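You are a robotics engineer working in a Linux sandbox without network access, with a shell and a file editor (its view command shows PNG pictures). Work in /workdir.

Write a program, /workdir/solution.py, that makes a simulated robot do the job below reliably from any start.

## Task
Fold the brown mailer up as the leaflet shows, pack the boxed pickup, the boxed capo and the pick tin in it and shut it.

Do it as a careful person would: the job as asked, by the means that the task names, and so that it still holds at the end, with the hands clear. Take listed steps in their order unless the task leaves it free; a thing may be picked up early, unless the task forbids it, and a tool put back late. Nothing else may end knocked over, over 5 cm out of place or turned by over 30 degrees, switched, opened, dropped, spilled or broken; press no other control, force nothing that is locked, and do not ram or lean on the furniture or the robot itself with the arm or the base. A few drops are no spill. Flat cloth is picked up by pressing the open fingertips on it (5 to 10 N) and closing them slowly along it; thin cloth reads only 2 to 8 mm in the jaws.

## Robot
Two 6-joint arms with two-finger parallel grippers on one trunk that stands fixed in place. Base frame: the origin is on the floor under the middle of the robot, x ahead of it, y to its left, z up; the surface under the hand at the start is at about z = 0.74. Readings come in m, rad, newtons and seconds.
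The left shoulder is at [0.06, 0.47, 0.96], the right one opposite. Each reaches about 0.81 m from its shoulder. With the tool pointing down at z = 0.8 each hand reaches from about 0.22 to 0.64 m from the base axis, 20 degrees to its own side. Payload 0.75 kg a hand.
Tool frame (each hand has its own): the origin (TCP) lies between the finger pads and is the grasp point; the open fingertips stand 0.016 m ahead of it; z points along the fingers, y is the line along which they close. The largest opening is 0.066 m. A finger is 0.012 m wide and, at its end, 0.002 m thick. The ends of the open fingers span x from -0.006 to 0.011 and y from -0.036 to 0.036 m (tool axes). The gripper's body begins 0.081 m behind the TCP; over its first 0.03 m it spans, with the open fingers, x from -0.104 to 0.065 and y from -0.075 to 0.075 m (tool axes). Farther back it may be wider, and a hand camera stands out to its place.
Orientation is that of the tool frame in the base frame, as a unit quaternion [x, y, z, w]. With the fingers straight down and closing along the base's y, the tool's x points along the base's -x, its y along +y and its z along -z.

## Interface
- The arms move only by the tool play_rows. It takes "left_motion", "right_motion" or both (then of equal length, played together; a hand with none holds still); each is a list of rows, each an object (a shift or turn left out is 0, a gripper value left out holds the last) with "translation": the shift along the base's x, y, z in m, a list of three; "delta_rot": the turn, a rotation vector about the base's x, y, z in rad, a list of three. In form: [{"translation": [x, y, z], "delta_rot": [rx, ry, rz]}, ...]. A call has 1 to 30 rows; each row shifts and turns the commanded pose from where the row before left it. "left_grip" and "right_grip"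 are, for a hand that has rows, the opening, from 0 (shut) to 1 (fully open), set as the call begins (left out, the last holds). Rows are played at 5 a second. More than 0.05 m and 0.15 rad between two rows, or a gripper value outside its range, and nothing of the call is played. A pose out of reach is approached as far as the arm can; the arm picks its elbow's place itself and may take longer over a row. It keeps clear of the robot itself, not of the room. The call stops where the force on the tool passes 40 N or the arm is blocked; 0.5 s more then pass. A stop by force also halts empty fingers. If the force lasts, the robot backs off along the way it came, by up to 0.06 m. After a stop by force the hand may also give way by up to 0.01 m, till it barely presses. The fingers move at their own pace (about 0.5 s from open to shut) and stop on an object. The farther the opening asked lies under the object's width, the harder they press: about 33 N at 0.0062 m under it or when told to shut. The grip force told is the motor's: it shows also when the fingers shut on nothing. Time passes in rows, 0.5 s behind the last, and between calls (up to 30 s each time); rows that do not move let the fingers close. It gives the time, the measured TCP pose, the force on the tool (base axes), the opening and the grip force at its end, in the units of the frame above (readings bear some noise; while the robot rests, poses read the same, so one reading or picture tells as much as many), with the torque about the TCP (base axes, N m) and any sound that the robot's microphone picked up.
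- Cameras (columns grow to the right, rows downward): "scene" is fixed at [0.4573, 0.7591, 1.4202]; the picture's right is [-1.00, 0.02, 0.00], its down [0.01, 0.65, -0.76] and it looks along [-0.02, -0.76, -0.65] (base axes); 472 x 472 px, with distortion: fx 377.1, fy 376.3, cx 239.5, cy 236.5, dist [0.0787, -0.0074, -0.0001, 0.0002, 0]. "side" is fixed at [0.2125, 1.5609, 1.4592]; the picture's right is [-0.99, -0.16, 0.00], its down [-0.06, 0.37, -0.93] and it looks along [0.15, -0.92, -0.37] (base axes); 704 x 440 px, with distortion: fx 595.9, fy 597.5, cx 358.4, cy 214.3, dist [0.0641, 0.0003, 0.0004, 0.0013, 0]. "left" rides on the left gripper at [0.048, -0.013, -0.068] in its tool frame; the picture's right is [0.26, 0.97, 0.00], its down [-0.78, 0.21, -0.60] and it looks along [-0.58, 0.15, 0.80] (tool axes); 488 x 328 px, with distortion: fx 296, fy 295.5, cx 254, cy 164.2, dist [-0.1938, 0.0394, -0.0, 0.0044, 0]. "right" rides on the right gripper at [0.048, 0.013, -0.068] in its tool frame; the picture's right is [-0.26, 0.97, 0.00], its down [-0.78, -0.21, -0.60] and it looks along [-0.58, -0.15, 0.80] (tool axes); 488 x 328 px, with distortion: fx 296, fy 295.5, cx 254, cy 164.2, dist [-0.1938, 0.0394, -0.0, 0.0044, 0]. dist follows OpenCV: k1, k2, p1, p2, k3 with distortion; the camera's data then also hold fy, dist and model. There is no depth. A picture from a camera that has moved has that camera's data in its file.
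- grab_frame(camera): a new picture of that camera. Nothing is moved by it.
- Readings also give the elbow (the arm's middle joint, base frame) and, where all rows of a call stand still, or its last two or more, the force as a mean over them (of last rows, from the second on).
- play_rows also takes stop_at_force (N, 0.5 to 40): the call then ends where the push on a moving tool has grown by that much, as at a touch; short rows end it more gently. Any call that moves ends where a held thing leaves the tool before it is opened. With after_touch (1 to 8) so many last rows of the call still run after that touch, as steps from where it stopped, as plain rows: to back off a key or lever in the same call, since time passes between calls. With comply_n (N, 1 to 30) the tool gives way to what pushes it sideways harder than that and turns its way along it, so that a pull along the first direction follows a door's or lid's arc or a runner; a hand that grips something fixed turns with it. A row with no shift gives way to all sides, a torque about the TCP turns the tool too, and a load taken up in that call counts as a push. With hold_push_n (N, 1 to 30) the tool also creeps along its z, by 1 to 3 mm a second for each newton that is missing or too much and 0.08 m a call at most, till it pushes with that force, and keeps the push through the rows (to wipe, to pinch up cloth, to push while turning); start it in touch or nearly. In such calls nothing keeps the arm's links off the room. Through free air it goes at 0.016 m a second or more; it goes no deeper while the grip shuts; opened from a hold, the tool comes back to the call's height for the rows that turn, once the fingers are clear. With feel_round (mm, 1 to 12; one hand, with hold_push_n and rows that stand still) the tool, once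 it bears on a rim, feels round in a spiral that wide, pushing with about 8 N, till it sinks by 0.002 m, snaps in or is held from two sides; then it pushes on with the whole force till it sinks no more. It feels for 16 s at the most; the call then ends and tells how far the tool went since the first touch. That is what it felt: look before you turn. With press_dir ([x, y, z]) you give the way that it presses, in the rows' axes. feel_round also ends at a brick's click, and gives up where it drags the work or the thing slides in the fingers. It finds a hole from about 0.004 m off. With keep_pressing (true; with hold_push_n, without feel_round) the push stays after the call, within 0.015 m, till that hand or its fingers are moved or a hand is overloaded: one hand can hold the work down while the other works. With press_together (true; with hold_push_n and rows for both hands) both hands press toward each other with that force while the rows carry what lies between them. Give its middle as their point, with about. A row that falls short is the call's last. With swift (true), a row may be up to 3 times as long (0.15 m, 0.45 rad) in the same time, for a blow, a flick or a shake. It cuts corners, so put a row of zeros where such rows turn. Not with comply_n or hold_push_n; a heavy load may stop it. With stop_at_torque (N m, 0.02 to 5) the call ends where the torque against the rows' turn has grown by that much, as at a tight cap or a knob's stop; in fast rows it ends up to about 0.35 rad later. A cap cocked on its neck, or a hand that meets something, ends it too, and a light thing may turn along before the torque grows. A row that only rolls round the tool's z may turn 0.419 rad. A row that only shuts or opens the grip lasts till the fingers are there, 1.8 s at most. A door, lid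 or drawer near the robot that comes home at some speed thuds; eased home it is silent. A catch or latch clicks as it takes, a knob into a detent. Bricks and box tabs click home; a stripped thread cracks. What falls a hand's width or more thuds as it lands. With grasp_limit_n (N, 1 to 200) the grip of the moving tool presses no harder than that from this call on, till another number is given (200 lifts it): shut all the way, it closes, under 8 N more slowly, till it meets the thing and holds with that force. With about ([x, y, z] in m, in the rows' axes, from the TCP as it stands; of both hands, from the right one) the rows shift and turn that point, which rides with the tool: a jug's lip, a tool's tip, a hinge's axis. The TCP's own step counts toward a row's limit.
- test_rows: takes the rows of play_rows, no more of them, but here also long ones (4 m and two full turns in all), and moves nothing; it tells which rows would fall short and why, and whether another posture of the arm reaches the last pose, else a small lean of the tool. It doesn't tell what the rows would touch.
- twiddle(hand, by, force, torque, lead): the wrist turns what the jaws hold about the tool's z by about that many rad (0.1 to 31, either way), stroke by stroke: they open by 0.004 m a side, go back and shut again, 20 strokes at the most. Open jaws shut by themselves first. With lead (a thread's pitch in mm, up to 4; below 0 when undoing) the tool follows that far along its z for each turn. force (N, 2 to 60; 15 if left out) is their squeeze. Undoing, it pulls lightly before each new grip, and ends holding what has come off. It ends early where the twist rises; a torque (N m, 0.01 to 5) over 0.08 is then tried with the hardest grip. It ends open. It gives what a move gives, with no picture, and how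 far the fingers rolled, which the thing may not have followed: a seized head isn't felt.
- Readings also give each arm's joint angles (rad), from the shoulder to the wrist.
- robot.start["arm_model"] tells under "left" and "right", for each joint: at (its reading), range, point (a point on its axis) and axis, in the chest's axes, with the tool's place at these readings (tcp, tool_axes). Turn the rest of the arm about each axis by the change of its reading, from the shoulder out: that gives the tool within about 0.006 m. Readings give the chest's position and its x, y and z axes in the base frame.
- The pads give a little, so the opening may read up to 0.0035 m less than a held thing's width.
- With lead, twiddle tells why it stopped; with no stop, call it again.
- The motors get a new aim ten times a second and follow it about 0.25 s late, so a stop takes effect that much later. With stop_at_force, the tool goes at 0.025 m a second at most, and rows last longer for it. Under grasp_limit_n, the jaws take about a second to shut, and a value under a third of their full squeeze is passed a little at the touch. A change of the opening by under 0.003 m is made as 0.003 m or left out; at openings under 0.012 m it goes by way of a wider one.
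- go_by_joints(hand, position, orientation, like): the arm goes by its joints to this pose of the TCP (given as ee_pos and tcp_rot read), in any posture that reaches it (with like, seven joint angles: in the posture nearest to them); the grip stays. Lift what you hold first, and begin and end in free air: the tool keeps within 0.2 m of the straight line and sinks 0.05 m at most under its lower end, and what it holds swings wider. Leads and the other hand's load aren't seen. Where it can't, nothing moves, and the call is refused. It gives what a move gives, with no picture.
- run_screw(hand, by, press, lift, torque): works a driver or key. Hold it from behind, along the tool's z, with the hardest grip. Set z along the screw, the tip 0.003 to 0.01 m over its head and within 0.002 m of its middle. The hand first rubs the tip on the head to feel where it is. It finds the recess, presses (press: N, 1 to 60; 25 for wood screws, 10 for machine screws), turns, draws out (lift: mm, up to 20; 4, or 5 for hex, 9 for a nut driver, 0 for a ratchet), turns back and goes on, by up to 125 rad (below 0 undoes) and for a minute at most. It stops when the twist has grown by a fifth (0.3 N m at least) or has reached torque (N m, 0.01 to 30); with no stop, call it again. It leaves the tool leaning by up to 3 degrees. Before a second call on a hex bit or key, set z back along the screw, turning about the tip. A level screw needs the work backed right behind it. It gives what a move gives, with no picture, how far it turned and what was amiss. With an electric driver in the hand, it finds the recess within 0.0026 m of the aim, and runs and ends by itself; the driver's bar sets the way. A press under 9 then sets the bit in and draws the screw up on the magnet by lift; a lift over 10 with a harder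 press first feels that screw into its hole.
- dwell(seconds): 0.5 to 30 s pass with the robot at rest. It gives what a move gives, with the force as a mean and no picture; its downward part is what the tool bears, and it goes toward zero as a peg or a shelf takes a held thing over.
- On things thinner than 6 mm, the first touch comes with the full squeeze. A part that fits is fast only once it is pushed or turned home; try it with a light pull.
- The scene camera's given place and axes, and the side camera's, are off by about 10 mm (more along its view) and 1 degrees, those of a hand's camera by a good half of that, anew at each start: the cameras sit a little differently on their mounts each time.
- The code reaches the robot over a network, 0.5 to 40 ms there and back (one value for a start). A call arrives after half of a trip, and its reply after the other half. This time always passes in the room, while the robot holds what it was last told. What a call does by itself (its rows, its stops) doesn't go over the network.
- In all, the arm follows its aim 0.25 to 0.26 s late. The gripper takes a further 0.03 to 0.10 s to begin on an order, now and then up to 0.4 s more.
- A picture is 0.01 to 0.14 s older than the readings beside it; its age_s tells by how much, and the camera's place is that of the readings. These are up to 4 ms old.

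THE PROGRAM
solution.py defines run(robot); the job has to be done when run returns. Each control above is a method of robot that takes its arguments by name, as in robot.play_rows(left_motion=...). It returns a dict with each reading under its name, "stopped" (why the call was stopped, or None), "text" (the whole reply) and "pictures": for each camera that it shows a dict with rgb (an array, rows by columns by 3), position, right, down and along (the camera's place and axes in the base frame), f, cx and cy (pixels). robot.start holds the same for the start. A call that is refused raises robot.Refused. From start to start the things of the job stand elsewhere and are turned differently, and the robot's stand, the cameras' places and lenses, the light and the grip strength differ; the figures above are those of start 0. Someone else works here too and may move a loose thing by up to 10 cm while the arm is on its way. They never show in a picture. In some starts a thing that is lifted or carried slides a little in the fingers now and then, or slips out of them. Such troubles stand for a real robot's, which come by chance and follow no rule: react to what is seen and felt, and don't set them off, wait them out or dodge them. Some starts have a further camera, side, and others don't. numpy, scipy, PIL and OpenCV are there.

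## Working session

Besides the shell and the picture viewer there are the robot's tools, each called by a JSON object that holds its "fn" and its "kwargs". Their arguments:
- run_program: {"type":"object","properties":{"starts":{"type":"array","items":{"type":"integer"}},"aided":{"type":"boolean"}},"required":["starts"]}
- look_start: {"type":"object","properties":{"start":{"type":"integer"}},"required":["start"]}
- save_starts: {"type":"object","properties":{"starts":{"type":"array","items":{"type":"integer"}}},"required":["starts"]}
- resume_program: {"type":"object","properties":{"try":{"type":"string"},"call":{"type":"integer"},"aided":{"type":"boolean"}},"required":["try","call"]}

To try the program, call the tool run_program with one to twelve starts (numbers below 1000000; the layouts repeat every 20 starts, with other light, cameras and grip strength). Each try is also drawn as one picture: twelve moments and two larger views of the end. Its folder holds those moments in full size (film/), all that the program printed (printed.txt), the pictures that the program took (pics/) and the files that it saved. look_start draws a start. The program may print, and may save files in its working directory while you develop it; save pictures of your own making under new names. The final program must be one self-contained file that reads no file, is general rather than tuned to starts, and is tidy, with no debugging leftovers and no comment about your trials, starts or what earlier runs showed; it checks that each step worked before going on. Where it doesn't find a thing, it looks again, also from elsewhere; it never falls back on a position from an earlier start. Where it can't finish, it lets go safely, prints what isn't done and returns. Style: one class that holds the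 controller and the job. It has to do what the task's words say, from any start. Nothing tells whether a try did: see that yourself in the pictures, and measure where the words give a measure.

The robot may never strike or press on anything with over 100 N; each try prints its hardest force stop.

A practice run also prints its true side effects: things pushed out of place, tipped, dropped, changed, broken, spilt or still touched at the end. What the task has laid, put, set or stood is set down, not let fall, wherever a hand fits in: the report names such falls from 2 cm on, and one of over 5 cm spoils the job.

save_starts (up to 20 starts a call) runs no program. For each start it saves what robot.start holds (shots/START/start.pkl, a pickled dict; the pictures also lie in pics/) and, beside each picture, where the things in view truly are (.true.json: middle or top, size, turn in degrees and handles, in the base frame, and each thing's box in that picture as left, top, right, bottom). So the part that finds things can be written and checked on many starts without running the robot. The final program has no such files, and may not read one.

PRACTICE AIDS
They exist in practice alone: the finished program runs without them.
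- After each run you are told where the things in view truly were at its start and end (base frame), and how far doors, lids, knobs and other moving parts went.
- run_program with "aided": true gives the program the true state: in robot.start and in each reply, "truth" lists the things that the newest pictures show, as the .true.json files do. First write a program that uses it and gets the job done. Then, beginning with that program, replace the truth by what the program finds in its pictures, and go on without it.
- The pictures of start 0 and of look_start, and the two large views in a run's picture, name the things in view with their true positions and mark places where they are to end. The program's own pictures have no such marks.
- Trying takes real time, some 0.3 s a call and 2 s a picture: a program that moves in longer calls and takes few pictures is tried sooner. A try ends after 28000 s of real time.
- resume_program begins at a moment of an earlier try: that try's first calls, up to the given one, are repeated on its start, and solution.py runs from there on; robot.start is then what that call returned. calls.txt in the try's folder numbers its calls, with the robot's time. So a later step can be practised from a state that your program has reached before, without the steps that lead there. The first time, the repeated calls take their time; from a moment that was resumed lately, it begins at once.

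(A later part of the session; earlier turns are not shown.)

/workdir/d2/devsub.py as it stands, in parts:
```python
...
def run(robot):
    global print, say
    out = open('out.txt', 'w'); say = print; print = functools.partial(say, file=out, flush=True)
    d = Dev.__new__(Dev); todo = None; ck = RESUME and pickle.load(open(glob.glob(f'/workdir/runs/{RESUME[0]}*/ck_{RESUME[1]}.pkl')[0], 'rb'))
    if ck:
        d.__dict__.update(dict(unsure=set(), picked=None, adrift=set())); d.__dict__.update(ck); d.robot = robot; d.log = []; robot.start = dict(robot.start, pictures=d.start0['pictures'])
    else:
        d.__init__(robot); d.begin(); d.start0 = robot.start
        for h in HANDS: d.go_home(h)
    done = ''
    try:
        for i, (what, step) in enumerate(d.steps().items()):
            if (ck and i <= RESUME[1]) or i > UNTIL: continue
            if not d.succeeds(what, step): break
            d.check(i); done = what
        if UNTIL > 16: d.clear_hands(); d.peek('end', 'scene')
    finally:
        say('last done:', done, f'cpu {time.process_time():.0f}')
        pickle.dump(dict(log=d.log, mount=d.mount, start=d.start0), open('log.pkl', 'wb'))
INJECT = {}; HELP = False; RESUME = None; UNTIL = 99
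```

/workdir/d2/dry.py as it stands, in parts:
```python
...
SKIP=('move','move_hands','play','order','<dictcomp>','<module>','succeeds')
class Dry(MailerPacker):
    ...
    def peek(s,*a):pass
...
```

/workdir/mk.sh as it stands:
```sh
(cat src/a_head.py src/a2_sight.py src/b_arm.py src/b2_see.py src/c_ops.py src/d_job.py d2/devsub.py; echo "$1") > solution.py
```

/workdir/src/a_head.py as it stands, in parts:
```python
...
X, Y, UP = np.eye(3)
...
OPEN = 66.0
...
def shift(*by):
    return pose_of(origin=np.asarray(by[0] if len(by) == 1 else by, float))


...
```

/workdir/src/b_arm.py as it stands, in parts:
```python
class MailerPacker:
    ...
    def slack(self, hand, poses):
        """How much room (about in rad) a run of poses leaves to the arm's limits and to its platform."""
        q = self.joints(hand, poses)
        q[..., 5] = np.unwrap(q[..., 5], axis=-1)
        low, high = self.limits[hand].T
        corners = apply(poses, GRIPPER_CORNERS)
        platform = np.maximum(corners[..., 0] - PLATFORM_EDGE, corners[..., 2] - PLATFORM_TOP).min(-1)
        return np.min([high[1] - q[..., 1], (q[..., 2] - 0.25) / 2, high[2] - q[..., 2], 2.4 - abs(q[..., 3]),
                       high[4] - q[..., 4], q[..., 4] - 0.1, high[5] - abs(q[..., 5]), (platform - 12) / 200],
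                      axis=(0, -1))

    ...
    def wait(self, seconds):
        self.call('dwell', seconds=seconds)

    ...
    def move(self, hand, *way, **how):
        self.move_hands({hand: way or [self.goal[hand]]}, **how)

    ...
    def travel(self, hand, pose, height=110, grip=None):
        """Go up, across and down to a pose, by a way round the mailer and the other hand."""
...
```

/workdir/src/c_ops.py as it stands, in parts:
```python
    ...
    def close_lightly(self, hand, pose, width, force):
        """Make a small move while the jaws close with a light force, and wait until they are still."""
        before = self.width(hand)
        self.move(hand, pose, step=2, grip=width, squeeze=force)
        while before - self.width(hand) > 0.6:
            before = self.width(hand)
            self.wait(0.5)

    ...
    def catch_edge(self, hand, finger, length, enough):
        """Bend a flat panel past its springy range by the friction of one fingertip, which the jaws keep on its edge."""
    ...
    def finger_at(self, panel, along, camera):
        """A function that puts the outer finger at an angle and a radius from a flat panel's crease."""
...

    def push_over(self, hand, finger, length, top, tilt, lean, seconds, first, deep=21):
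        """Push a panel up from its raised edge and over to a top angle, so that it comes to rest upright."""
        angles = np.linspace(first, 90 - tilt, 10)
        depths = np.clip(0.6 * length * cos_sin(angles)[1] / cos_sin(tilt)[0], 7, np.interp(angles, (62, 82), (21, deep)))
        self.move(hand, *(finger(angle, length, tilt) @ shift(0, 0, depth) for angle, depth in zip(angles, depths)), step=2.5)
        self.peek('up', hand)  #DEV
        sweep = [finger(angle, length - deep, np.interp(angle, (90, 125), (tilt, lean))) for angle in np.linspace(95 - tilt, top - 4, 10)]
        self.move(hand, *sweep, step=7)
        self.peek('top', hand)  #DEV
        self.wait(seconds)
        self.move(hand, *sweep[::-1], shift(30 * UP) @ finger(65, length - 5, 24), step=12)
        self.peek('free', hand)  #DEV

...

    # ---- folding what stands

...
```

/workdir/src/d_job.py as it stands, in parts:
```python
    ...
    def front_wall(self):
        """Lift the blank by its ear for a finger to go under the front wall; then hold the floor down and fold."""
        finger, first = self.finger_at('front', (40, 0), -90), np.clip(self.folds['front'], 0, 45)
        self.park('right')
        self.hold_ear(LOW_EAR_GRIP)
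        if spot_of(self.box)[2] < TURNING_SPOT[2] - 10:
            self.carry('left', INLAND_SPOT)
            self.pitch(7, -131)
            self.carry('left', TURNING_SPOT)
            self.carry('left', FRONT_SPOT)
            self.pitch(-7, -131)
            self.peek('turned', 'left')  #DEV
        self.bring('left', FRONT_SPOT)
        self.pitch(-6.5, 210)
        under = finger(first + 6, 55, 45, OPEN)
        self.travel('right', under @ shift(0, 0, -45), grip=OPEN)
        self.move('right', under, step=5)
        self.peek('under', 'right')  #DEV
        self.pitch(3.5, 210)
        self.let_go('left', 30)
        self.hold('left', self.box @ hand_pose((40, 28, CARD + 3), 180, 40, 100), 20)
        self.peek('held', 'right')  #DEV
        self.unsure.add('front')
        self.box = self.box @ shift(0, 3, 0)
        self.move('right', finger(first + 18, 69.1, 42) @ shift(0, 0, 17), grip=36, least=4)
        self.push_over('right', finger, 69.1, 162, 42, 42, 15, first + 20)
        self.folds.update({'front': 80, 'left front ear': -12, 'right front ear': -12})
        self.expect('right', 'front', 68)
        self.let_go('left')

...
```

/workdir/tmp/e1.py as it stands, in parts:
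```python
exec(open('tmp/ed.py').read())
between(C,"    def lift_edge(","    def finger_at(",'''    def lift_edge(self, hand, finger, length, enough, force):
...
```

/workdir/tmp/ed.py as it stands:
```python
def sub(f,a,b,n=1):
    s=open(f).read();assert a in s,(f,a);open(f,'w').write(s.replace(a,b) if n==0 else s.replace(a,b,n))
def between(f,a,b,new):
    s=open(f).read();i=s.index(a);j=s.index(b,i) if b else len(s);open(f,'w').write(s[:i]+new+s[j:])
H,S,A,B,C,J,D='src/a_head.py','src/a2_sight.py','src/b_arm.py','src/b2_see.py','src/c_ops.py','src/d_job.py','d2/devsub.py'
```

```bash
cd /workdir && python - <<'E'
exec(open('tmp/ed.py').read())
sub(A,"low, high = self.limits[hand].T","high = self.limits[hand][:, 1]")
E
rm -rf src_bak9; cp -r src src_bak9; python - <<'E'
exec(open('tmp/ed.py').read())
between(C,"    def push_over(","    # ---- folding what stands",'''    def push_over(self, hand, finger, length, top, tilt, lean, seconds, first, ramp, deep=21):
        """Push a panel up from its raised edge and over to a top angle, so that it comes to rest upright.

        The fingertip goes deeper under the panel between the two angles of the ramp.
        """
        self.move(hand, *(finger(angle, length, tilt) @ shift(0, 0, np.interp(angle, ramp, (7, deep)))
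                          for angle in np.linspace(first, 90 - tilt, 10)), step=2.5)
        self.peek('up', hand)  #DEV
        sweep = [finger(angle, length - deep, np.interp(angle, (90, 125), (tilt, lean))) for angle in np.linspace(95 - tilt, top - 4, 10)]
        self.move(hand, *sweep, step=7)
        self.peek('top', hand)  #DEV
        self.wait(seconds)
        self.move(hand, *sweep[::-1], shift(30 * UP) @ finger(65, length - 5, 24), step=12)
        self.peek('free', hand)  #DEV

    def ease_up(self, hand, finger, length, tilt, first, last):
        """Carry a raised edge up on the face of a finger that yields, for at a flat angle a stiff one would buckle the panel."""
        self.move(hand, finger(first + 1.5, length, tilt), step=4)
        self.close_lightly(hand, self.goal[hand], 32, 3.5)
        self.peek('touch', hand)  #DEV
        self.move(hand, *(finger(angle, length, tilt) @ shift(0, 0, 7) for angle in np.arange(first + 8, last + 1, 6)),
                  step=2, grip=32, squeeze=3.5)
        self.peek('eased', hand)  #DEV

    def fold_flat(self, hand, panel, along, length, camera, top, lean, seconds):
        """Fold up a flap. A side wall is pushed gently and low down, or it might bend at the second of its twin creases."""
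        twin = 'top' in panel
        tilt, deep, width, ramp = (8, 29, 54, (38, 82)) if twin else (24, 21, 36, (10, 33))
        finger = functools.partial(self.finger_at(panel, along, camera), width=width)
        first, grip = np.clip(self.folds[panel] - 10, 0, 45), OPEN if twin else width
        self.unsure.add(panel)
        if self.folds[panel] < 7:
            self.catch_edge(hand, self.finger_at(panel, along, camera), length, 40 if twin else 29)
            self.move(hand, finger(5, length + 20, tilt), grip=grip, step=8)
        else:
            self.travel(hand, finger(first + 5, length + 20, tilt), grip=grip)
        self.move(hand, finger(first + 1.5, length + 5, tilt), step=4)
        if twin:
            self.ease_up(hand, finger, length, tilt, first, ramp[0])
            first = max(first, ramp[0] - 4)
            self.move(hand, finger(first + 8, length, tilt) @ shift(0, 0, 9), grip=width, step=2.5)
            self.peek('stiff', hand)  #DEV
        self.push_over(hand, finger, length, top, tilt, lean, seconds, first + 8, ramp, deep)
        self.folds[panel] = 96 if twin else 91

''')
sub(J,"self.push_over('right', finger, 69.1, 162, 42, 42, 15, first + 20)","self.push_over('right', finger, 69.1, 162, 42, 42, 15, first + 20, (0, 23))")
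sub(D,"if (ck and i <= RESUME[1]) or i > UNTIL: continue","if (ck and i <= RESUME[1]) or i > UNTIL or i in SKIP: continue")
sub(D,"INJECT = {}; HELP","SKIP = (); INJECT = {}; HELP")
E
sed -i "s/def push_over(self, hand, finger, length, top, tilt, lean, seconds, first, ramp, deep=21)/def push_over(self, hand, finger, length, top, tilt, lean, seconds, first, ramp, deep=21)/" src/c_ops.py
sh mk.sh '' ; timeout 300 python d2/dry.py 3 4 2>&1 | tail -14 | cut -c1-170; sh mk.sh 'UNTIL=4;SKIP=(1,2);TRIES=2;Dev.survey=lambda s:(s.calibrate(4),s.lay_out(HOOK_SPOT,(11,11,4)),s.park("right"),s.calibrate(6))'
```

```text
calls 267
```

{"fn": "run_program", "kwargs": {"starts": [700,511,518,505,510,614,605,708,613,406], "aided": true}}

```text
start 700: the program ran to its end; ended at 622 s after 447 calls; force stops 0; side effects: none; picture: runs/075_start700/film.png
truly, at the start (base frame, m): brown mailer middle [0.358, 0.155, 0.741], turned -122.0 degrees; boxed pickup middle [0.353, -0.239, 0.76], turned -81.0 degrees; brown mailer inside top [0.361, 0.153, 0.743], turned -122.0 degrees; boxed capo middle [0.505, -0.215, 0.758], turned -81.0 degrees; pick tin middle [0.429, -0.227, 0.757], turned -81.0 degrees; red goods board middle [0.427, -0.228, 0.744], turned -81.0 degrees; brown mailer right outer wall middle [0.284, 0.038, 0.741], turned to 0.0 degrees (shut 90.0, open 0.0); brown mailer right back ear middle [0.369, -0.004, 0.741], turned to 0.0 degrees (shut 90.0, open 0.0); brown mailer back wall middle [0.439, 0.103, 0.741], turned to -0.0 degrees (shut 90.0, open 0.0); brown mailer right wall top middle [0.264, 0.006, 0.741], turned to 0.0 degrees (shut 90.0, open 0.0); brown mailer right lid wing middle [0.456, -0.047, 0.741], turned to 0.0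 degrees (shut 90.0, open 0.0); brown mailer right front ear middle [0.209, 0.098, 0.741], turned to -0.0 degrees (shut 90.0, open 0.0); brown mailer front wall middle [0.277, 0.206, 0.741], turned to 0.0 degrees (shut 90.0, open 0.0); brown mailer right inner wall middle [0.244, -0.025, 0.741], turned to 0.0 degrees (shut 90.0, open 0.0); brown mailer lid middle [0.519, 0.053, 0.741], turned to -0.0 degrees (shut 90.0, open 0.0); brown mailer left outer wall middle [0.431, 0.271, 0.741], turned to 0.0 degrees (shut 90.0, open 0.0)
truly, at the end (base frame, m): brown mailer middle [0.294, 0.221, 0.741], turned -96.0 degrees; boxed pickup middle [0.353, -0.239, 0.76], turned -81.0 degrees; brown mailer inside top [0.298, 0.221, 0.743], turned -96.0 degrees; boxed capo middle [0.505, -0.215, 0.758], turned -81.0 degrees; pick tin middle [0.429, -0.227, 0.757], turned -81.0 degrees; brown mailer left outer wall middle [0.309, 0.358, 0.742], turned to 0.1 degrees (shut 90.0, open 0.0); brown mailer left inner wall middle [0.312, 0.39, 0.782], turned to 1.4 degrees (shut 90.0, open 0.0); brown mailer back wall middle [0.389, 0.211, 0.741], turned to -0.0 degrees (shut 90.0, open 0.0); brown mailer left back ear middle [0.402, 0.338, 0.742], turned to 0.1 degrees (shut 90.0, open 0.0); brown mailer left wall top middle [0.312, 0.392, 0.745], turned to 91.9 degrees (shut 90.0, open 0.0); brown mailer front wall middle [0.198, 0.232, 0.742], turned to 0.0 degrees (shut 90.0, open 0.0); brown mailer left front ear middle [0.213, 0.358, 0.742], turned to 0.0 degrees (shut 90.0, open 0.0); brown mailer left lid wing middle [0.496, 0.318, 0.742], turned to 0.0 degrees (shut 90.0, open 0.0); brown mailer lid middle [0.483, 0.201, 0.741], turned to 0.0 degrees (shut 90.0, open 0.0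); brown mailer right outer wall middle [0.279, 0.084, 0.742], turned to 0.2 degrees (shut 90.0, open 0.0); brown mailer right back ear middle [0.374, 0.084, 0.742], turned to 0.1 degrees (shut 90.0, open 0.0)
truly, parts that move: brown mailer right outer wall turns from 90 (shut) to 0 (open) degrees: 0 at the start, 0 to 11.4 on the way, 0.2 at the end; brown mailer right back ear turns from 90 (shut) to 0 (open) degrees: 0 at the start, 0 to 0.1 on the way, 0.1 at the end; brown mailer back wall turns from 90 (shut) to 0 (open) degrees: -0 at the start, -0 to -0 on the way, -0 at the end; brown mailer right wall top turns from 90 (shut) to 0 (open) degrees: 0 at the start, 0 to 156.5 on the way, 91.9 at the end; brown mailer right lid wing turns from 90 (shut) to 0 (open) degrees: 0 at the start, 0 to 0 on the way, 0 at the end; brown mailer right front ear turns from 90 (shut) to 0 (open) degrees: -0 at the start, -0 to -0 on the way, 0 at the end; brown mailer front wall turns from 90 (shut) to 0 (open) degrees: 0 at the start, 0 to 0 on the way, 0 at the end; brown mailer right inner wall turns from 90 (shut) to 0 (open) degrees: 0 at the start, 0 to 18.1 on the way, 6.1 at the end
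TROUBLE 258 the edge did not come up ['left_hook', 'fold_up', 'fold_flat', 'catch_edge']
last done: creasing the right side wall cpu 21

start 511: the program ran to its end; ended at 560 s after 375 calls; force stops 0; side effects: none; picture: runs/075_start511/film.png
truly, at the start (base frame, m): brown mailer middle [0.321, 0.233, 0.741], turned -106.0 degrees; boxed pickup middle [0.342, -0.241, 0.76], turned -25.0 degrees; brown mailer inside top [0.325, 0.232, 0.743], turned -106.0 degrees; boxed capo middle [0.406, -0.101, 0.758], turned -25.0 degrees; pick tin middle [0.374, -0.171, 0.757], turned -25.0 degrees; brown mailer back wall middle [0.413, 0.206, 0.741], turned to -0.0 degrees (shut 90.0, open 0.0); brown mailer left back ear middle [0.448, 0.329, 0.741], turned to 0.0 degrees (shut 90.0, open 0.0); red goods board middle [0.373, -0.173, 0.744], turned -25.0 degrees; brown mailer left outer wall middle [0.36, 0.366, 0.741], turned to 0.0 degrees (shut 90.0, open 0.0); brown mailer lid middle [0.503, 0.18, 0.741], turned to -0.0 degrees (shut 90.0, open 0.0); brown mailer left lid wing middle [0.537, 0.292, 0.741], turned to 0.0 degrees (shut 90.0, open 0.0); brown mailer left wall top middle [0.371, 0.402, 0.741], turned to 0.0 degrees (shut 90.0, open 0.0); brown mailer left inner wall middle [0.381, 0.438, 0.741], turned to 0.0 degrees (shut 90.0, open 0.0); brown mailer right back ear middle [0.375, 0.084, 0.741], turned to 0.0 degrees (shut 90.0, open 0.0); brown mailer front wall middle [0.229, 0.261, 0.741], turned to 0.0 degrees (shut 90.0, open 0.0); brown mailer left front ear middle [0.266, 0.383, 0.741], turned to -0.0 degrees (shut 90.0, open 0.0)
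truly, at the end (base frame, m): brown mailer middle [0.3, 0.233, 0.741], turned -94.0 degrees; boxed pickup middle [0.342, -0.241, 0.76], turned -25.0 degrees; brown mailer inside top [0.304, 0.233, 0.743], turned -94.0 degrees; boxed capo middle [0.406, -0.101, 0.758], turned -25.0 degrees; pick tin middle [0.374, -0.171, 0.757], turned -25.0 degrees; brown mailer left outer wall middle [0.309, 0.371, 0.742], turned to 0.1 degrees (shut 90.0, open 0.0); brown mailer left inner wall middle [0.311, 0.401, 0.782], turned to 4.3 degrees (shut 90.0, open 0.0); brown mailer right inner wall middle [0.289, 0.064, 0.783], turned to 1.5 degrees (shut 90.0, open 0.0); brown mailer back wall middle [0.396, 0.227, 0.742], turned to 0.0 degrees (shut 90.0, open 0.0); brown mailer left back ear middle [0.403, 0.354, 0.742], turned to 0.0 degrees (shut 90.0, open 0.0); brown mailer left wall top middle [0.311, 0.405, 0.745], turned to 91.3 degrees (shut 90.0, open 0.0); brown mailer front wall middle [0.204, 0.239, 0.742], turned to 0.0 degrees (shut 90.0, open 0.0); brown mailer right outer wall middle [0.291, 0.095, 0.742], turned to 0.6 degrees (shut 90.0, open 0.0); brown mailer left front ear middle [0.214, 0.366, 0.742], turned to 0.0 degrees (shut 90.0, open 0.0); brown mailer right wall top middle [0.289, 0.061, 0.746], turned to 92.4 degrees (shut 90.0, open 0.0); brown mailer right front ear middle [0.197, 0.112, 0.742], turned to 0.0 degrees (shut 90.0, open 0.0)
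truly, parts that move: brown mailer back wall turns from 90 (shut) to 0 (open) degrees: -0 at the start, -0 to -0 on the way, 0 at the end; brown mailer left back ear turns from 90 (shut) to 0 (open) degrees: 0 at the start, 0 to 0 on the way, 0 at the end; brown mailer left outer wall turns from 90 (shut) to 0 (open) degrees: 0 at the start, 0 to 10.9 on the way, 0.1 at the end; brown mailer lid turns from 90 (shut) to 0 (open) degrees: -0 at the start, -0 to -0 on the way, -0 at the end; brown mailer left lid wing turns from 90 (shut) to 0 (open) degrees: 0 at the start, 0 to 0 on the way, 0 at the end; brown mailer left wall top turns from 90 (shut) to 0 (open) degrees: 0 at the start, 0 to 156.8 on the way, 91.3 at the end; brown mailer left inner wall turns from 90 (shut) to 0 (open) degrees: 0 at the start, -0.9 to 15.5 on the way, 4.3 at the end; brown mailer right back ear turns from 90 (shut) to 0 (open) degrees: 0 at the start, 0 to 0 on the way, 0 at the end
TROUBLE 288 the right top panel stands at 7 degrees ['right_hook', 'fold_up', 'expect']
last done: creasing the right side wall cpu 23

start 518: the program ran to its end; ended at 411 s after 268 calls; force stops 0; side effects: none; picture: runs/075_start518/film.png
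truly, at the start (base frame, m): brown mailer middle [0.353, 0.311, 0.741], turned -102.0 degrees; boxed pickup middle [0.402, -0.142, 0.76], turned 80.0 degrees; brown mailer inside top [0.357, 0.31, 0.743], turned -102.0 degrees; boxed capo middle [0.25, -0.116, 0.758], turned 80.0 degrees; pick tin middle [0.326, -0.129, 0.757], turned 80.0 degrees; brown mailer left back ear middle [0.472, 0.416, 0.741], turned to 0.0 degrees (shut 90.0, open 0.0); brown mailer left outer wall middle [0.382, 0.446, 0.741], turned to 0.0 degrees (shut 90.0, open 0.0); brown mailer back wall middle [0.447, 0.291, 0.741], turned to -0.0 degrees (shut 90.0, open 0.0); brown mailer left wall top middle [0.39, 0.483, 0.741], turned to 0.0 degrees (shut 90.0, open 0.0); brown mailer left lid wing middle [0.564, 0.386, 0.741], turned to 0.0 degrees (shut 90.0, open 0.0); brown mailer left inner wall middle [0.398, 0.52, 0.741], turned to 0.0 degrees (shut 90.0, open 0.0); red goods board middle [0.328, -0.129, 0.744], turned 80.0 degrees; brown mailer lid middle [0.539, 0.271, 0.741], turned to -0.0 degrees (shut 90.0, open 0.0); brown mailer left front ear middle [0.287, 0.456, 0.741], turned to -0.0 degrees (shut 90.0, open 0.0); brown mailer front wall middle [0.259, 0.331, 0.741], turned to 0.0 degrees (shut 90.0, open 0.0); brown mailer right inner wall middle [0.308, 0.103, 0.741], turned to 0.0 degrees (shut 90.0, open 0.0)
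truly, at the end (base frame, m): brown mailer middle [0.299, 0.228, 0.742], turned -95.0 degrees; boxed pickup middle [0.402, -0.142, 0.76], turned 80.0 degrees; brown mailer inside top [0.303, 0.228, 0.743], turned -95.0 degrees; boxed capo middle [0.25, -0.116, 0.758], turned 80.0 degrees; pick tin middle [0.326, -0.129, 0.757], turned 80.0 degrees; brown mailer left outer wall middle [0.31, 0.366, 0.742], turned to 0.0 degrees (shut 90.0, open 0.0); brown mailer left inner wall middle [0.312, 0.396, 0.782], turned to 4.8 degrees (shut 90.0, open 0.0); brown mailer back wall middle [0.394, 0.221, 0.741], turned to -0.0 degrees (shut 90.0, open 0.0); brown mailer left back ear middle [0.403, 0.348, 0.742], turned to 0.0 degrees (shut 90.0, open 0.0); brown mailer left wall top middle [0.312, 0.4, 0.745], turned to 91.8 degrees (shut 90.0, open 0.0); brown mailer front wall middle [0.203, 0.236, 0.742], turned to 0.0 degrees (shut 90.0, open 0.0); brown mailer left front ear middle [0.214, 0.363, 0.742], turned to 0.0 degrees (shut 90.0, open 0.0); brown mailer right inner wall middle [0.285, 0.062, 0.782], turned to 6.6 degrees (shut 90.0, open 0.0); brown mailer lid middle [0.488, 0.213, 0.741], turned to -0.0 degrees (shut 90.0, open 0.0); brown mailer right outer wall middle [0.288, 0.091, 0.742], turned to 0.3 degrees (shut 90.0, open 0.0); brown mailer left lid wing middle [0.498, 0.33, 0.742], turned to 0.0 degrees (shut 90.0, open 0.0)
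truly, parts that move: brown mailer left back ear turns from 90 (shut) to 0 (open) degrees: 0 at the start, 0 to 0 on the way, 0 at the end; brown mailer left outer wall turns from 90 (shut) to 0 (open) degrees: 0 at the start, 0 to 11.8 on the way, 0 at the end; brown mailer back wall turns from 90 (shut) to 0 (open) degrees: -0 at the start, -0 to -0 on the way, -0 at the end; brown mailer left wall top turns from 90 (shut) to 0 (open) degrees: 0 at the start, 0 to 156.7 on the way, 91.8 at the end; brown mailer left lid wing turns from 90 (shut) to 0 (open) degrees: 0 at the start, 0 to 0 on the way, 0 at the end; brown mailer left inner wall turns from 90 (shut) to 0 (open) degrees: 0 at the start, 0 to 15.6 on the way, 4.8 at the end; brown mailer lid turns from 90 (shut) to 0 (open) degrees: -0 at the start, -0 to -0 on the way, -0 at the end; brown mailer left front ear turns from 90 (shut) to 0 (open) degrees: -0 at the start, -0 to -0 on the way, 0 at the end
last done: creasing the right side wall cpu 20

start 505: the program ran to its end; ended at 450 s after 296 calls; force stops 0; side effects: none; picture: runs/075_start505/film.png
truly, at the start (base frame, m): brown mailer middle [0.307, 0.24, 0.741], turned -77.0 degrees; boxed pickup middle [0.345, -0.133, 0.76], turned -132.0 degrees; brown mailer inside top [0.311, 0.241, 0.743], turned -77.0 degrees; boxed capo middle [0.46, -0.235, 0.758], turned -132.0 degrees; pick tin middle [0.403, -0.184, 0.757], turned -132.0 degrees; red goods board middle [0.401, -0.183, 0.744], turned -132.0 degrees; brown mailer back wall middle [0.401, 0.261, 0.741], turned to -0.0 degrees (shut 90.0, open 0.0); brown mailer right back ear middle [0.428, 0.136, 0.741], turned to 0.0 degrees (shut 90.0, open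 0.0); brown mailer right outer wall middle [0.338, 0.105, 0.741], turned to 0.0 degrees (shut 90.0, open 0.0); brown mailer right wall top middle [0.346, 0.068, 0.741], turned to 0.0 degrees (shut 90.0, open 0.0); brown mailer front wall middle [0.214, 0.219, 0.741], turned to 0.0 degrees (shut 90.0, open 0.0); brown mailer lid middle [0.493, 0.281, 0.741], turned to -0.0 degrees (shut 90.0, open 0.0); brown mailer right inner wall middle [0.354, 0.032, 0.741], turned to 0.0 degrees (shut 90.0, open 0.0); brown mailer right lid wing middle [0.519, 0.166, 0.741], turned to 0.0 degrees (shut 90.0, open 0.0); brown mailer right front ear middle [0.243, 0.095, 0.741], turned to -0.0 degrees (shut 90.0, open 0.0); brown mailer left back ear middle [0.372, 0.385, 0.741], turned to 0.0 degrees (shut 90.0, open 0.0)
truly, at the end (base frame, m): brown mailer middle [0.291, 0.216, 0.742], turned -93.0 degrees; boxed pickup middle [0.345, -0.133, 0.76], turned -132.0 degrees; brown mailer inside top [0.295, 0.216, 0.743], turned -93.0 degrees; boxed capo middle [0.46, -0.235, 0.758], turned -132.0 degrees; pick tin middle [0.403, -0.184, 0.757], turned -132.0 degrees; brown mailer left outer wall middle [0.298, 0.354, 0.742], turned to 0.0 degrees (shut 90.0, open 0.0); brown mailer left inner wall middle [0.3, 0.383, 0.782], turned to 7.1 degrees (shut 90.0, open 0.0); brown mailer back wall middle [0.387, 0.212, 0.742], turned to -0.0 degrees (shut 90.0, open 0.0); brown mailer left back ear middle [0.392, 0.339, 0.742], turned to 0.0 degrees (shut 90.0, open 0.0); brown mailer left wall top middle [0.3, 0.388, 0.745], turned to 91.6 degrees (shut 90.0, open 0.0); brown mailer right inner wall middle [0.283, 0.05, 0.782], turned to 7.5 degrees (shut 90.0, open 0.0); brown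 mailer front wall middle [0.196, 0.221, 0.742], turned to 0.0 degrees (shut 90.0, open 0.0); brown mailer left front ear middle [0.203, 0.349, 0.742], turned to 0.0 degrees (shut 90.0, open 0.0); brown mailer right outer wall middle [0.284, 0.079, 0.742], turned to 0.2 degrees (shut 90.0, open 0.0); brown mailer right wall top middle [0.283, 0.044, 0.745], turned to 91.7 degrees (shut 90.0, open 0.0); brown mailer right front ear middle [0.19, 0.094, 0.742], turned to 0.0 degrees (shut 90.0, open 0.0)
truly, parts that move: brown mailer back wall turns from 90 (shut) to 0 (open) degrees: -0 at the start, -0 to -0 on the way, -0 at the end; brown mailer right back ear turns from 90 (shut) to 0 (open) degrees: 0 at the start, 0 to 0 on the way, 0 at the end; brown mailer right outer wall turns from 90 (shut) to 0 (open) degrees: 0 at the start, 0 to 9.6 on the way, 0.2 at the end; brown mailer right wall top turns from 90 (shut) to 0 (open) degrees: 0 at the start, 0 to 156.1 on the way, 91.7 at the end; brown mailer front wall turns from 90 (shut) to 0 (open) degrees: 0 at the start, 0 to 0 on the way, 0 at the end; brown mailer lid turns from 90 (shut) to 0 (open) degrees: -0 at the start, -0 to -0 on the way, -0 at the end; brown mailer right inner wall turns from 90 (shut) to 0 (open) degrees: 0 at the start, 0 to 18.5 on the way, 7.5 at the end; brown mailer right lid wing turns from 90 (shut) to 0 (open) degrees: 0 at the start, 0 to 0 on the way, 0 at the end
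last done: creasing the right side wall cpu 21

start 510: the program ran to its end; ended at 440 s after 272 calls; force stops 0; side effects: none; picture: runs/075_start510/film.png
truly, at the start (base frame, m): brown mailer middle [0.364, 0.233, 0.741], turned -77.0 degrees; boxed pickup middle [0.435, -0.225, 0.76], turned 19.0 degrees; brown mailer inside top [0.368, 0.234, 0.743], turned -77.0 degrees; boxed capo middle [0.384, -0.079, 0.758], turned 19.0 degrees; pick tin middle [0.409, -0.152, 0.757], turned 19.0 degrees; red goods board middle [0.41, -0.154, 0.744], turned 19.0 degrees; brown mailer front wall middle [0.27, 0.212, 0.741], turned to 0.0 degrees (shut 90.0, open 0.0); brown mailer back wall middle [0.458, 0.255, 0.741], turned to -0.0 degrees (shut 90.0, open 0.0); brown mailer left outer wall middle [0.334, 0.368, 0.741], turned to 0.0 degrees (shut 90.0, open 0.0); brown mailer right inner wall middle [0.411, 0.026, 0.741], turned to 0.0 degrees (shut 90.0, open 0.0); brown mailer right outer wall middle [0.394, 0.099, 0.741], turned to 0.0 degrees (shut 90.0, open 0.0); brown mailer left front ear middle [0.244, 0.337, 0.741], turned to -0.0 degrees (shut 90.0, open 0.0); brown mailer right front ear middle [0.299, 0.088, 0.741], turned to -0.0 degrees (shut 90.0, open 0.0); brown mailer left back ear middle [0.428, 0.379, 0.741], turned to 0.0 degrees (shut 90.0, open 0.0); brown mailer left wall top middle [0.325, 0.405, 0.741], turned to 0.0 degrees (shut 90.0, open 0.0); brown mailer right back ear middle [0.484, 0.13, 0.741], turned to 0.0 degrees (shut 90.0, open 0.0)
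truly, at the end (base frame, m): brown mailer middle [0.295, 0.213, 0.741], turned -90.0 degrees; boxed pickup middle [0.435, -0.225, 0.76], turned 19.0 degrees; brown mailer inside top [0.299, 0.213, 0.743], turned -90.0 degrees; boxed capo middle [0.384, -0.079, 0.758], turned 19.0 degrees; pick tin middle [0.409, -0.152, 0.757], turned 19.0 degrees; brown mailer left outer wall middle [0.294, 0.351, 0.742], turned to 0.1 degrees (shut 90.0, open 0.0); brown mailer left inner wall middle [0.293, 0.38, 0.782], turned to 7.8 degrees (shut 90.0, open 0.0); brown mailer left back ear middle [0.388, 0.341, 0.742], turned to 0.0 degrees (shut 90.0, open 0.0); brown mailer back wall middle [0.391, 0.214, 0.742], turned to 0.0 degrees (shut 90.0, open 0.0); brown mailer left wall top middle [0.293, 0.385, 0.745], turned to 91.2 degrees (shut 90.0, open 0.0); brown mailer right inner wall middle [0.296, 0.046, 0.782], turned to 6.9 degrees (shut 90.0, open 0.0); brown mailer left front ear middle [0.199, 0.34, 0.742], turned to 0.0 degrees (shut 90.0, open 0.0); brown mailer front wall middle [0.199, 0.212, 0.742], turned to 0.0 degrees (shut 90.0, open 0.0); brown mailer right outer wall middle [0.296, 0.075, 0.742], turned to 0.3 degrees (shut 90.0, open 0.0); brown mailer right wall top middle [0.296, 0.041, 0.745], turned to 91.7 degrees (shut 90.0, open 0.0); brown mailer right front ear middle [0.201, 0.085, 0.742], turned to 0.0 degrees (shut 90.0, open 0.0)
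truly, parts that move: brown mailer front wall turns from 90 (shut) to 0 (open) degrees: 0 at the start, 0 to 0 on the way, 0 at the end; brown mailer back wall turns from 90 (shut) to 0 (open) degrees: -0 at the start, -0 to -0 on the way, 0 at the end; brown mailer left outer wall turns from 90 (shut) to 0 (open) degrees: 0 at the start, 0 to 9.9 on the way, 0.1 at the end; brown mailer right inner wall turns from 90 (shut) to 0 (open) degrees: 0 at the start, 0 to 17.7 on the way, 6.9 at the end; brown mailer right outer wall turns from 90 (shut) to 0 (open) degrees: 0 at the start, 0 to 9.6 on the way, 0.3 at the end; brown mailer left front ear turns from 90 (shut) to 0 (open) degrees: -0 at the start, -0 to -0 on the way, 0 at the end; brown mailer right front ear turns from 90 (shut) to 0 (open) degrees: -0 at the start, -0 to -0 on the way, 0 at the end; brown mailer left back ear turns from 90 (shut) to 0 (open) degrees: 0 at the start, 0 to 0 on the way, 0 at the end
last done: creasing the right side wall cpu 21

start 614: the program ran to its end; ended at 403 s after 255 calls; force stops 0; side effects: none; picture: runs/075_start614/film.png
truly, at the start (base frame, m): brown mailer middle [0.293, 0.119, 0.741], turned -103.0 degrees; boxed pickup middle [0.414, -0.248, 0.76], turned 113.0 degrees; brown mailer inside top [0.297, 0.118, 0.743], turned -103.0 degrees; boxed capo middle [0.273, -0.308, 0.758], turned 113.0 degrees; pick tin middle [0.344, -0.278, 0.757], turned 113.0 degrees; brown mailer right back ear middle [0.356, -0.026, 0.741], turned to 0.0 degrees (shut 90.0, open 0.0); brown mailer back wall middle [0.386, 0.098, 0.741], turned to -0.0 degrees (shut 90.0, open 0.0); brown mailer right outer wall middle [0.262, -0.015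, 0.741], turned to 0.0 degrees (shut 90.0, open 0.0); brown mailer right wall top middle [0.253, -0.052, 0.741], turned to 0.0 degrees (shut 90.0, open 0.0); brown mailer right lid wing middle [0.452, -0.038, 0.741], turned to 0.0 degrees (shut 90.0, open 0.0); orange patch cord middle [0.569, -0.364, 0.752]; brown mailer lid middle [0.478, 0.077, 0.741], turned to -0.0 degrees (shut 90.0, open 0.0); red goods board middle [0.345, -0.277, 0.744], turned 113.0 degrees; brown mailer right inner wall middle [0.245, -0.089, 0.741], turned to 0.0 degrees (shut 90.0, open 0.0); orange jack plug middle [0.552, -0.246, 0.756], turned -179.0 degrees; brown mailer right front ear middle [0.172, 0.016, 0.741], turned to -0.0 degrees (shut 90.0, open 0.0)
truly, at the end (base frame, m): brown mailer middle [0.299, 0.216, 0.741], turned -93.0 degrees; boxed pickup middle [0.414, -0.248, 0.76], turned 113.0 degrees; brown mailer inside top [0.303, 0.215, 0.743], turned -93.0 degrees; boxed capo middle [0.273, -0.308, 0.758], turned 113.0 degrees; pick tin middle [0.344, -0.278, 0.757], turned 113.0 degrees; brown mailer left outer wall middle [0.305, 0.353, 0.742], turned to 0.1 degrees (shut 90.0, open 0.0); brown mailer left inner wall middle [0.306, 0.383, 0.782], turned to 6.7 degrees (shut 90.0, open 0.0); brown mailer back wall middle [0.395, 0.211, 0.742], turned to 0.0 degrees (shut 90.0, open 0.0); brown mailer left back ear middle [0.399, 0.339, 0.742], turned to 0.0 degrees (shut 90.0, open 0.0); brown mailer left wall top middle [0.306, 0.388, 0.745], turned to 91.6 degrees (shut 90.0, open 0.0); brown mailer right inner wall middle [0.291, 0.049, 0.782], turned to 6.4 degrees (shut 90.0, open 0.0); brown mailer front wall middle [0.203, 0.22, 0.742], turned to 0.0 degrees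 (shut 90.0, open 0.0); brown mailer left front ear middle [0.21, 0.347, 0.742], turned to 0.0 degrees (shut 90.0, open 0.0); brown mailer right outer wall middle [0.293, 0.078, 0.742], turned to 0.3 degrees (shut 90.0, open 0.0); brown mailer right wall top middle [0.291, 0.044, 0.745], turned to 91.9 degrees (shut 90.0, open 0.0); brown mailer right front ear middle [0.199, 0.092, 0.742], turned to 0.0 degrees (shut 90.0, open 0.0)
truly, parts that move: brown mailer right back ear turns from 90 (shut) to 0 (open) degrees: 0 at the start, 0 to 0 on the way, 0 at the end; brown mailer back wall turns from 90 (shut) to 0 (open) degrees: -0 at the start, -0 to -0 on the way, 0 at the end; brown mailer right outer wall turns from 90 (shut) to 0 (open) degrees: 0 at the start, 0 to 8.5 on the way, 0.3 at the end; brown mailer right wall top turns from 90 (shut) to 0 (open) degrees: 0 at the start, 0 to 156.4 on the way, 91.9 at the end; brown mailer right lid wing turns from 90 (shut) to 0 (open) degrees: 0 at the start, 0 to 0 on the way, 0 at the end; brown mailer lid turns from 90 (shut) to 0 (open) degrees: -0 at the start, -0 to -0 on the way, -0 at the end; brown mailer right inner wall turns from 90 (shut) to 0 (open) degrees: 0 at the start, 0 to 17.2 on the way, 6.4 at the end; brown mailer right front ear turns from 90 (shut) to 0 (open) degrees: -0 at the start, -0 to -0 on the way, 0 at the end
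last done: creasing the right side wall cpu 19

start 605: the program ran to its end; ended at 445 s after 292 calls; force stops 0; side effects: none; picture: runs/075_start605/film.png
truly, at the start (base frame, m): brown mailer middle [0.307, 0.24, 0.741], turned -77.0 degrees; boxed pickup middle [0.345, -0.133, 0.76], turned -132.0 degrees; brown mailer inside top [0.311, 0.241, 0.743], turned -77.0 degrees; boxed capo middle [0.46, -0.235, 0.758], turned -132.0 degrees; pick tin middle [0.403, -0.184, 0.757], turned -132.0 degrees; brown mailer right outer wall middle [0.338, 0.105, 0.741], turned to 0.0 degrees (shut 90.0, open 0.0); brown mailer right wall top middle [0.346, 0.068, 0.741], turned to 0.0 degrees (shut 90.0, open 0.0); brown mailer right front ear middle [0.243, 0.095, 0.741], turned to -0.0 degrees (shut 90.0, open 0.0); brown mailer right back ear middle [0.428, 0.136, 0.741], turned to 0.0 degrees (shut 90.0, open 0.0); brown mailer right inner wall middle [0.354, 0.032, 0.741], turned to 0.0 degrees (shut 90.0, open 0.0); brown mailer front wall middle [0.214, 0.219, 0.741], turned to 0.0 degrees (shut 90.0, open 0.0); brown mailer back wall middle [0.401, 0.261, 0.741], turned to -0.0 degrees (shut 90.0, open 0.0); red goods board middle [0.401, -0.183, 0.744], turned -132.0 degrees; brown mailer right lid wing middle [0.519, 0.166, 0.741], turned to 0.0 degrees (shut 90.0, open 0.0); brown mailer lid middle [0.493, 0.281, 0.741], turned to -0.0 degrees (shut 90.0, open 0.0); brown mailer left outer wall middle [0.277, 0.374, 0.741], turned to 0.0 degrees (shut 90.0, open 0.0)
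truly, at the end (base frame, m): brown mailer middle [0.295, 0.218, 0.742], turned -90.0 degrees; boxed pickup middle [0.345, -0.133, 0.76], turned -132.0 degrees; brown mailer inside top [0.299, 0.218, 0.743], turned -90.0 degrees; boxed capo middle [0.46, -0.235, 0.758], turned -132.0 degrees; pick tin middle [0.403, -0.184, 0.757], turned -132.0 degrees; brown mailer left outer wall middle [0.294, 0.356, 0.742], turned to 0.1 degrees (shut 90.0, open 0.0); brown mailer left inner wall middle [0.294, 0.385, 0.782], turned to 7.8 degrees (shut 90.0, open 0.0); brown mailer back wall middle [0.391, 0.218, 0.742], turned to 0.0 degrees (shut 90.0, open 0.0); brown mailer left back ear middle [0.389, 0.346, 0.742], turned to 0.0 degrees (shut 90.0, open 0.0); brown mailer left wall top middle [0.293, 0.39, 0.745], turned to 90.6 degrees (shut 90.0, open 0.0); brown mailer front wall middle [0.199, 0.217, 0.742], turned to 0.0 degrees (shut 90.0, open 0.0); brown mailer right inner wall middle [0.296, 0.05, 0.782], turned to 5.0 degrees (shut 90.0, open 0.0); brown mailer left front ear middle [0.199, 0.344, 0.742], turned to 0.0 degrees (shut 90.0, open 0.0); brown mailer right back ear middle [0.391, 0.091, 0.742], turned to 0.0 degrees (shut 90.0, open 0.0); brown mailer right outer wall middle [0.296, 0.08, 0.742], turned to 0.3 degrees (shut 90.0, open 0.0); brown mailer right wall top middle [0.296, 0.046, 0.745], turned to 92.1 degrees (shut 90.0, open 0.0)
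truly, parts that move: brown mailer right outer wall turns from 90 (shut) to 0 (open) degrees: 0 at the start, 0 to 11.3 on the way, 0.3 at the end; brown mailer right wall top turns from 90 (shut) to 0 (open) degrees: 0 at the start, 0 to 156.7 on the way, 92.1 at the end; brown mailer right front ear turns from 90 (shut) to 0 (open) degrees: -0 at the start, -0 to -0 on the way, 0 at the end; brown mailer right back ear turns from 90 (shut) to 0 (open) degrees: 0 at the start, 0 to 0 on the way, 0 at the end; brown mailer right inner wall turns from 90 (shut) to 0 (open) degrees: 0 at the start, -0.1 to 15.8 on the way, 5 at the end; brown mailer front wall turns from 90 (shut) to 0 (open) degrees: 0 at the start, 0 to 0 on the way, 0 at the end; brown mailer back wall turns from 90 (shut) to 0 (open) degrees: -0 at the start, -0 to -0 on the way, 0 at the end; brown mailer right lid wing turns from 90 (shut) to 0 (open) degrees: 0 at the start, 0 to 0 on the way, 0 at the end
last done: creasing the right side wall cpu 21

start 708: the program ran to its end; ended at 432 s after 284 calls; force stops 0; side effects: none; picture: runs/075_start708/film.png
truly, at the start (base frame, m): brown mailer middle [0.367, 0.207, 0.741], turned -71.0 degrees; boxed pickup middle [0.457, -0.231, 0.76], turned 65.0 degrees; brown mailer inside top [0.371, 0.208, 0.743], turned -71.0 degrees; boxed capo middle [0.317, -0.166, 0.758], turned 65.0 degrees; pick tin middle [0.387, -0.199, 0.757], turned 65.0 degrees; red goods board middle [0.389, -0.2, 0.744], turned 65.0 degrees; brown mailer right inner wall middle [0.437, 0.006, 0.741], turned to 0.0 degrees (shut 90.0, open 0.0); brown mailer right front ear middle [0.32, 0.056, 0.741], turned to -0.0 degrees (shut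 90.0, open 0.0); brown mailer right wall top middle [0.425, 0.041, 0.741], turned to 0.0 degrees (shut 90.0, open 0.0); brown mailer front wall middle [0.277, 0.176, 0.741], turned to 0.0 degrees (shut 90.0, open 0.0); brown mailer right outer wall middle [0.413, 0.077, 0.741], turned to 0.0 degrees (shut 90.0, open 0.0); brown mailer left front ear middle [0.236, 0.297, 0.741], turned to -0.0 degrees (shut 90.0, open 0.0); brown mailer back wall middle [0.458, 0.239, 0.741], turned to -0.0 degrees (shut 90.0, open 0.0); brown mailer left outer wall middle [0.322, 0.338, 0.741], turned to 0.0 degrees (shut 90.0, open 0.0); brown mailer right back ear middle [0.499, 0.118, 0.741], turned to 0.0 degrees (shut 90.0, open 0.0); brown mailer left wall top middle [0.31, 0.373, 0.741], turned to 0.0 degrees (shut 90.0, open 0.0)
truly, at the end (base frame, m): brown mailer middle [0.297, 0.222, 0.742], turned -91.0 degrees; boxed pickup middle [0.457, -0.231, 0.76], turned 65.0 degrees; brown mailer inside top [0.301, 0.222, 0.743], turned -91.0 degrees; boxed capo middle [0.317, -0.166, 0.758], turned 65.0 degrees; pick tin middle [0.387, -0.199, 0.757], turned 65.0 degrees; brown mailer left outer wall middle [0.3, 0.36, 0.742], turned to 0.2 degrees (shut 90.0, open 0.0); brown mailer left inner wall middle [0.3, 0.39, 0.782], turned to 6.0 degrees (shut 90.0, open 0.0); brown mailer back wall middle [0.393, 0.221, 0.742], turned to -0.0 degrees (shut 90.0, open 0.0); brown mailer left back ear middle [0.394, 0.348, 0.742], turned to 0.0 degrees (shut 90.0, open 0.0); brown mailer left wall top middle [0.3, 0.394, 0.745], turned to 90.9 degrees (shut 90.0, open 0.0); brown mailer front wall middle [0.202, 0.224, 0.742], turned to 0.0 degrees (shut 90.0, open 0.0); brown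 mailer left front ear middle [0.205, 0.351, 0.742], turned to 0.0 degrees (shut 90.0, open 0.0); brown mailer right inner wall middle [0.295, 0.056, 0.782], turned to 14.6 degrees (shut 90.0, open 0.0); brown mailer lid middle [0.488, 0.219, 0.741], turned to 0.0 degrees (shut 90.0, open 0.0); brown mailer left lid wing middle [0.49, 0.337, 0.742], turned to 0.0 degrees (shut 90.0, open 0.0); brown mailer right outer wall middle [0.295, 0.084, 0.742], turned to 0.2 degrees (shut 90.0, open 0.0)
truly, parts that move: brown mailer right inner wall turns from 90 (shut) to 0 (open) degrees: 0 at the start, 0 to 31.6 on the way, 14.6 at the end; brown mailer right front ear turns from 90 (shut) to 0 (open) degrees: -0 at the start, -0 to -0 on the way, 0 at the end; brown mailer right wall top turns from 90 (shut) to 0 (open) degrees: 0 at the start, 0 to 147.4 on the way, 86.2 at the end; brown mailer front wall turns from 90 (shut) to 0 (open) degrees: 0 at the start, 0 to 0 on the way, 0 at the end; brown mailer right outer wall turns from 90 (shut) to 0 (open) degrees: 0 at the start, 0 to 10.9 on the way, 0.2 at the end; brown mailer left front ear turns from 90 (shut) to 0 (open) degrees: -0 at the start, -0 to -0 on the way, 0 at the end; brown mailer back wall turns from 90 (shut) to 0 (open) degrees: -0 at the start, -0 to -0 on the way, -0 at the end; brown mailer left outer wall turns from 90 (shut) to 0 (open) degrees: 0 at the start, 0 to 8.9 on the way, 0.2 at the end
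last done: creasing the right side wall cpu 20

start 613: the program ran to its end; ended at 498 s after 330 calls; force stops 0; side effects: none; picture: runs/075_start613/film.png
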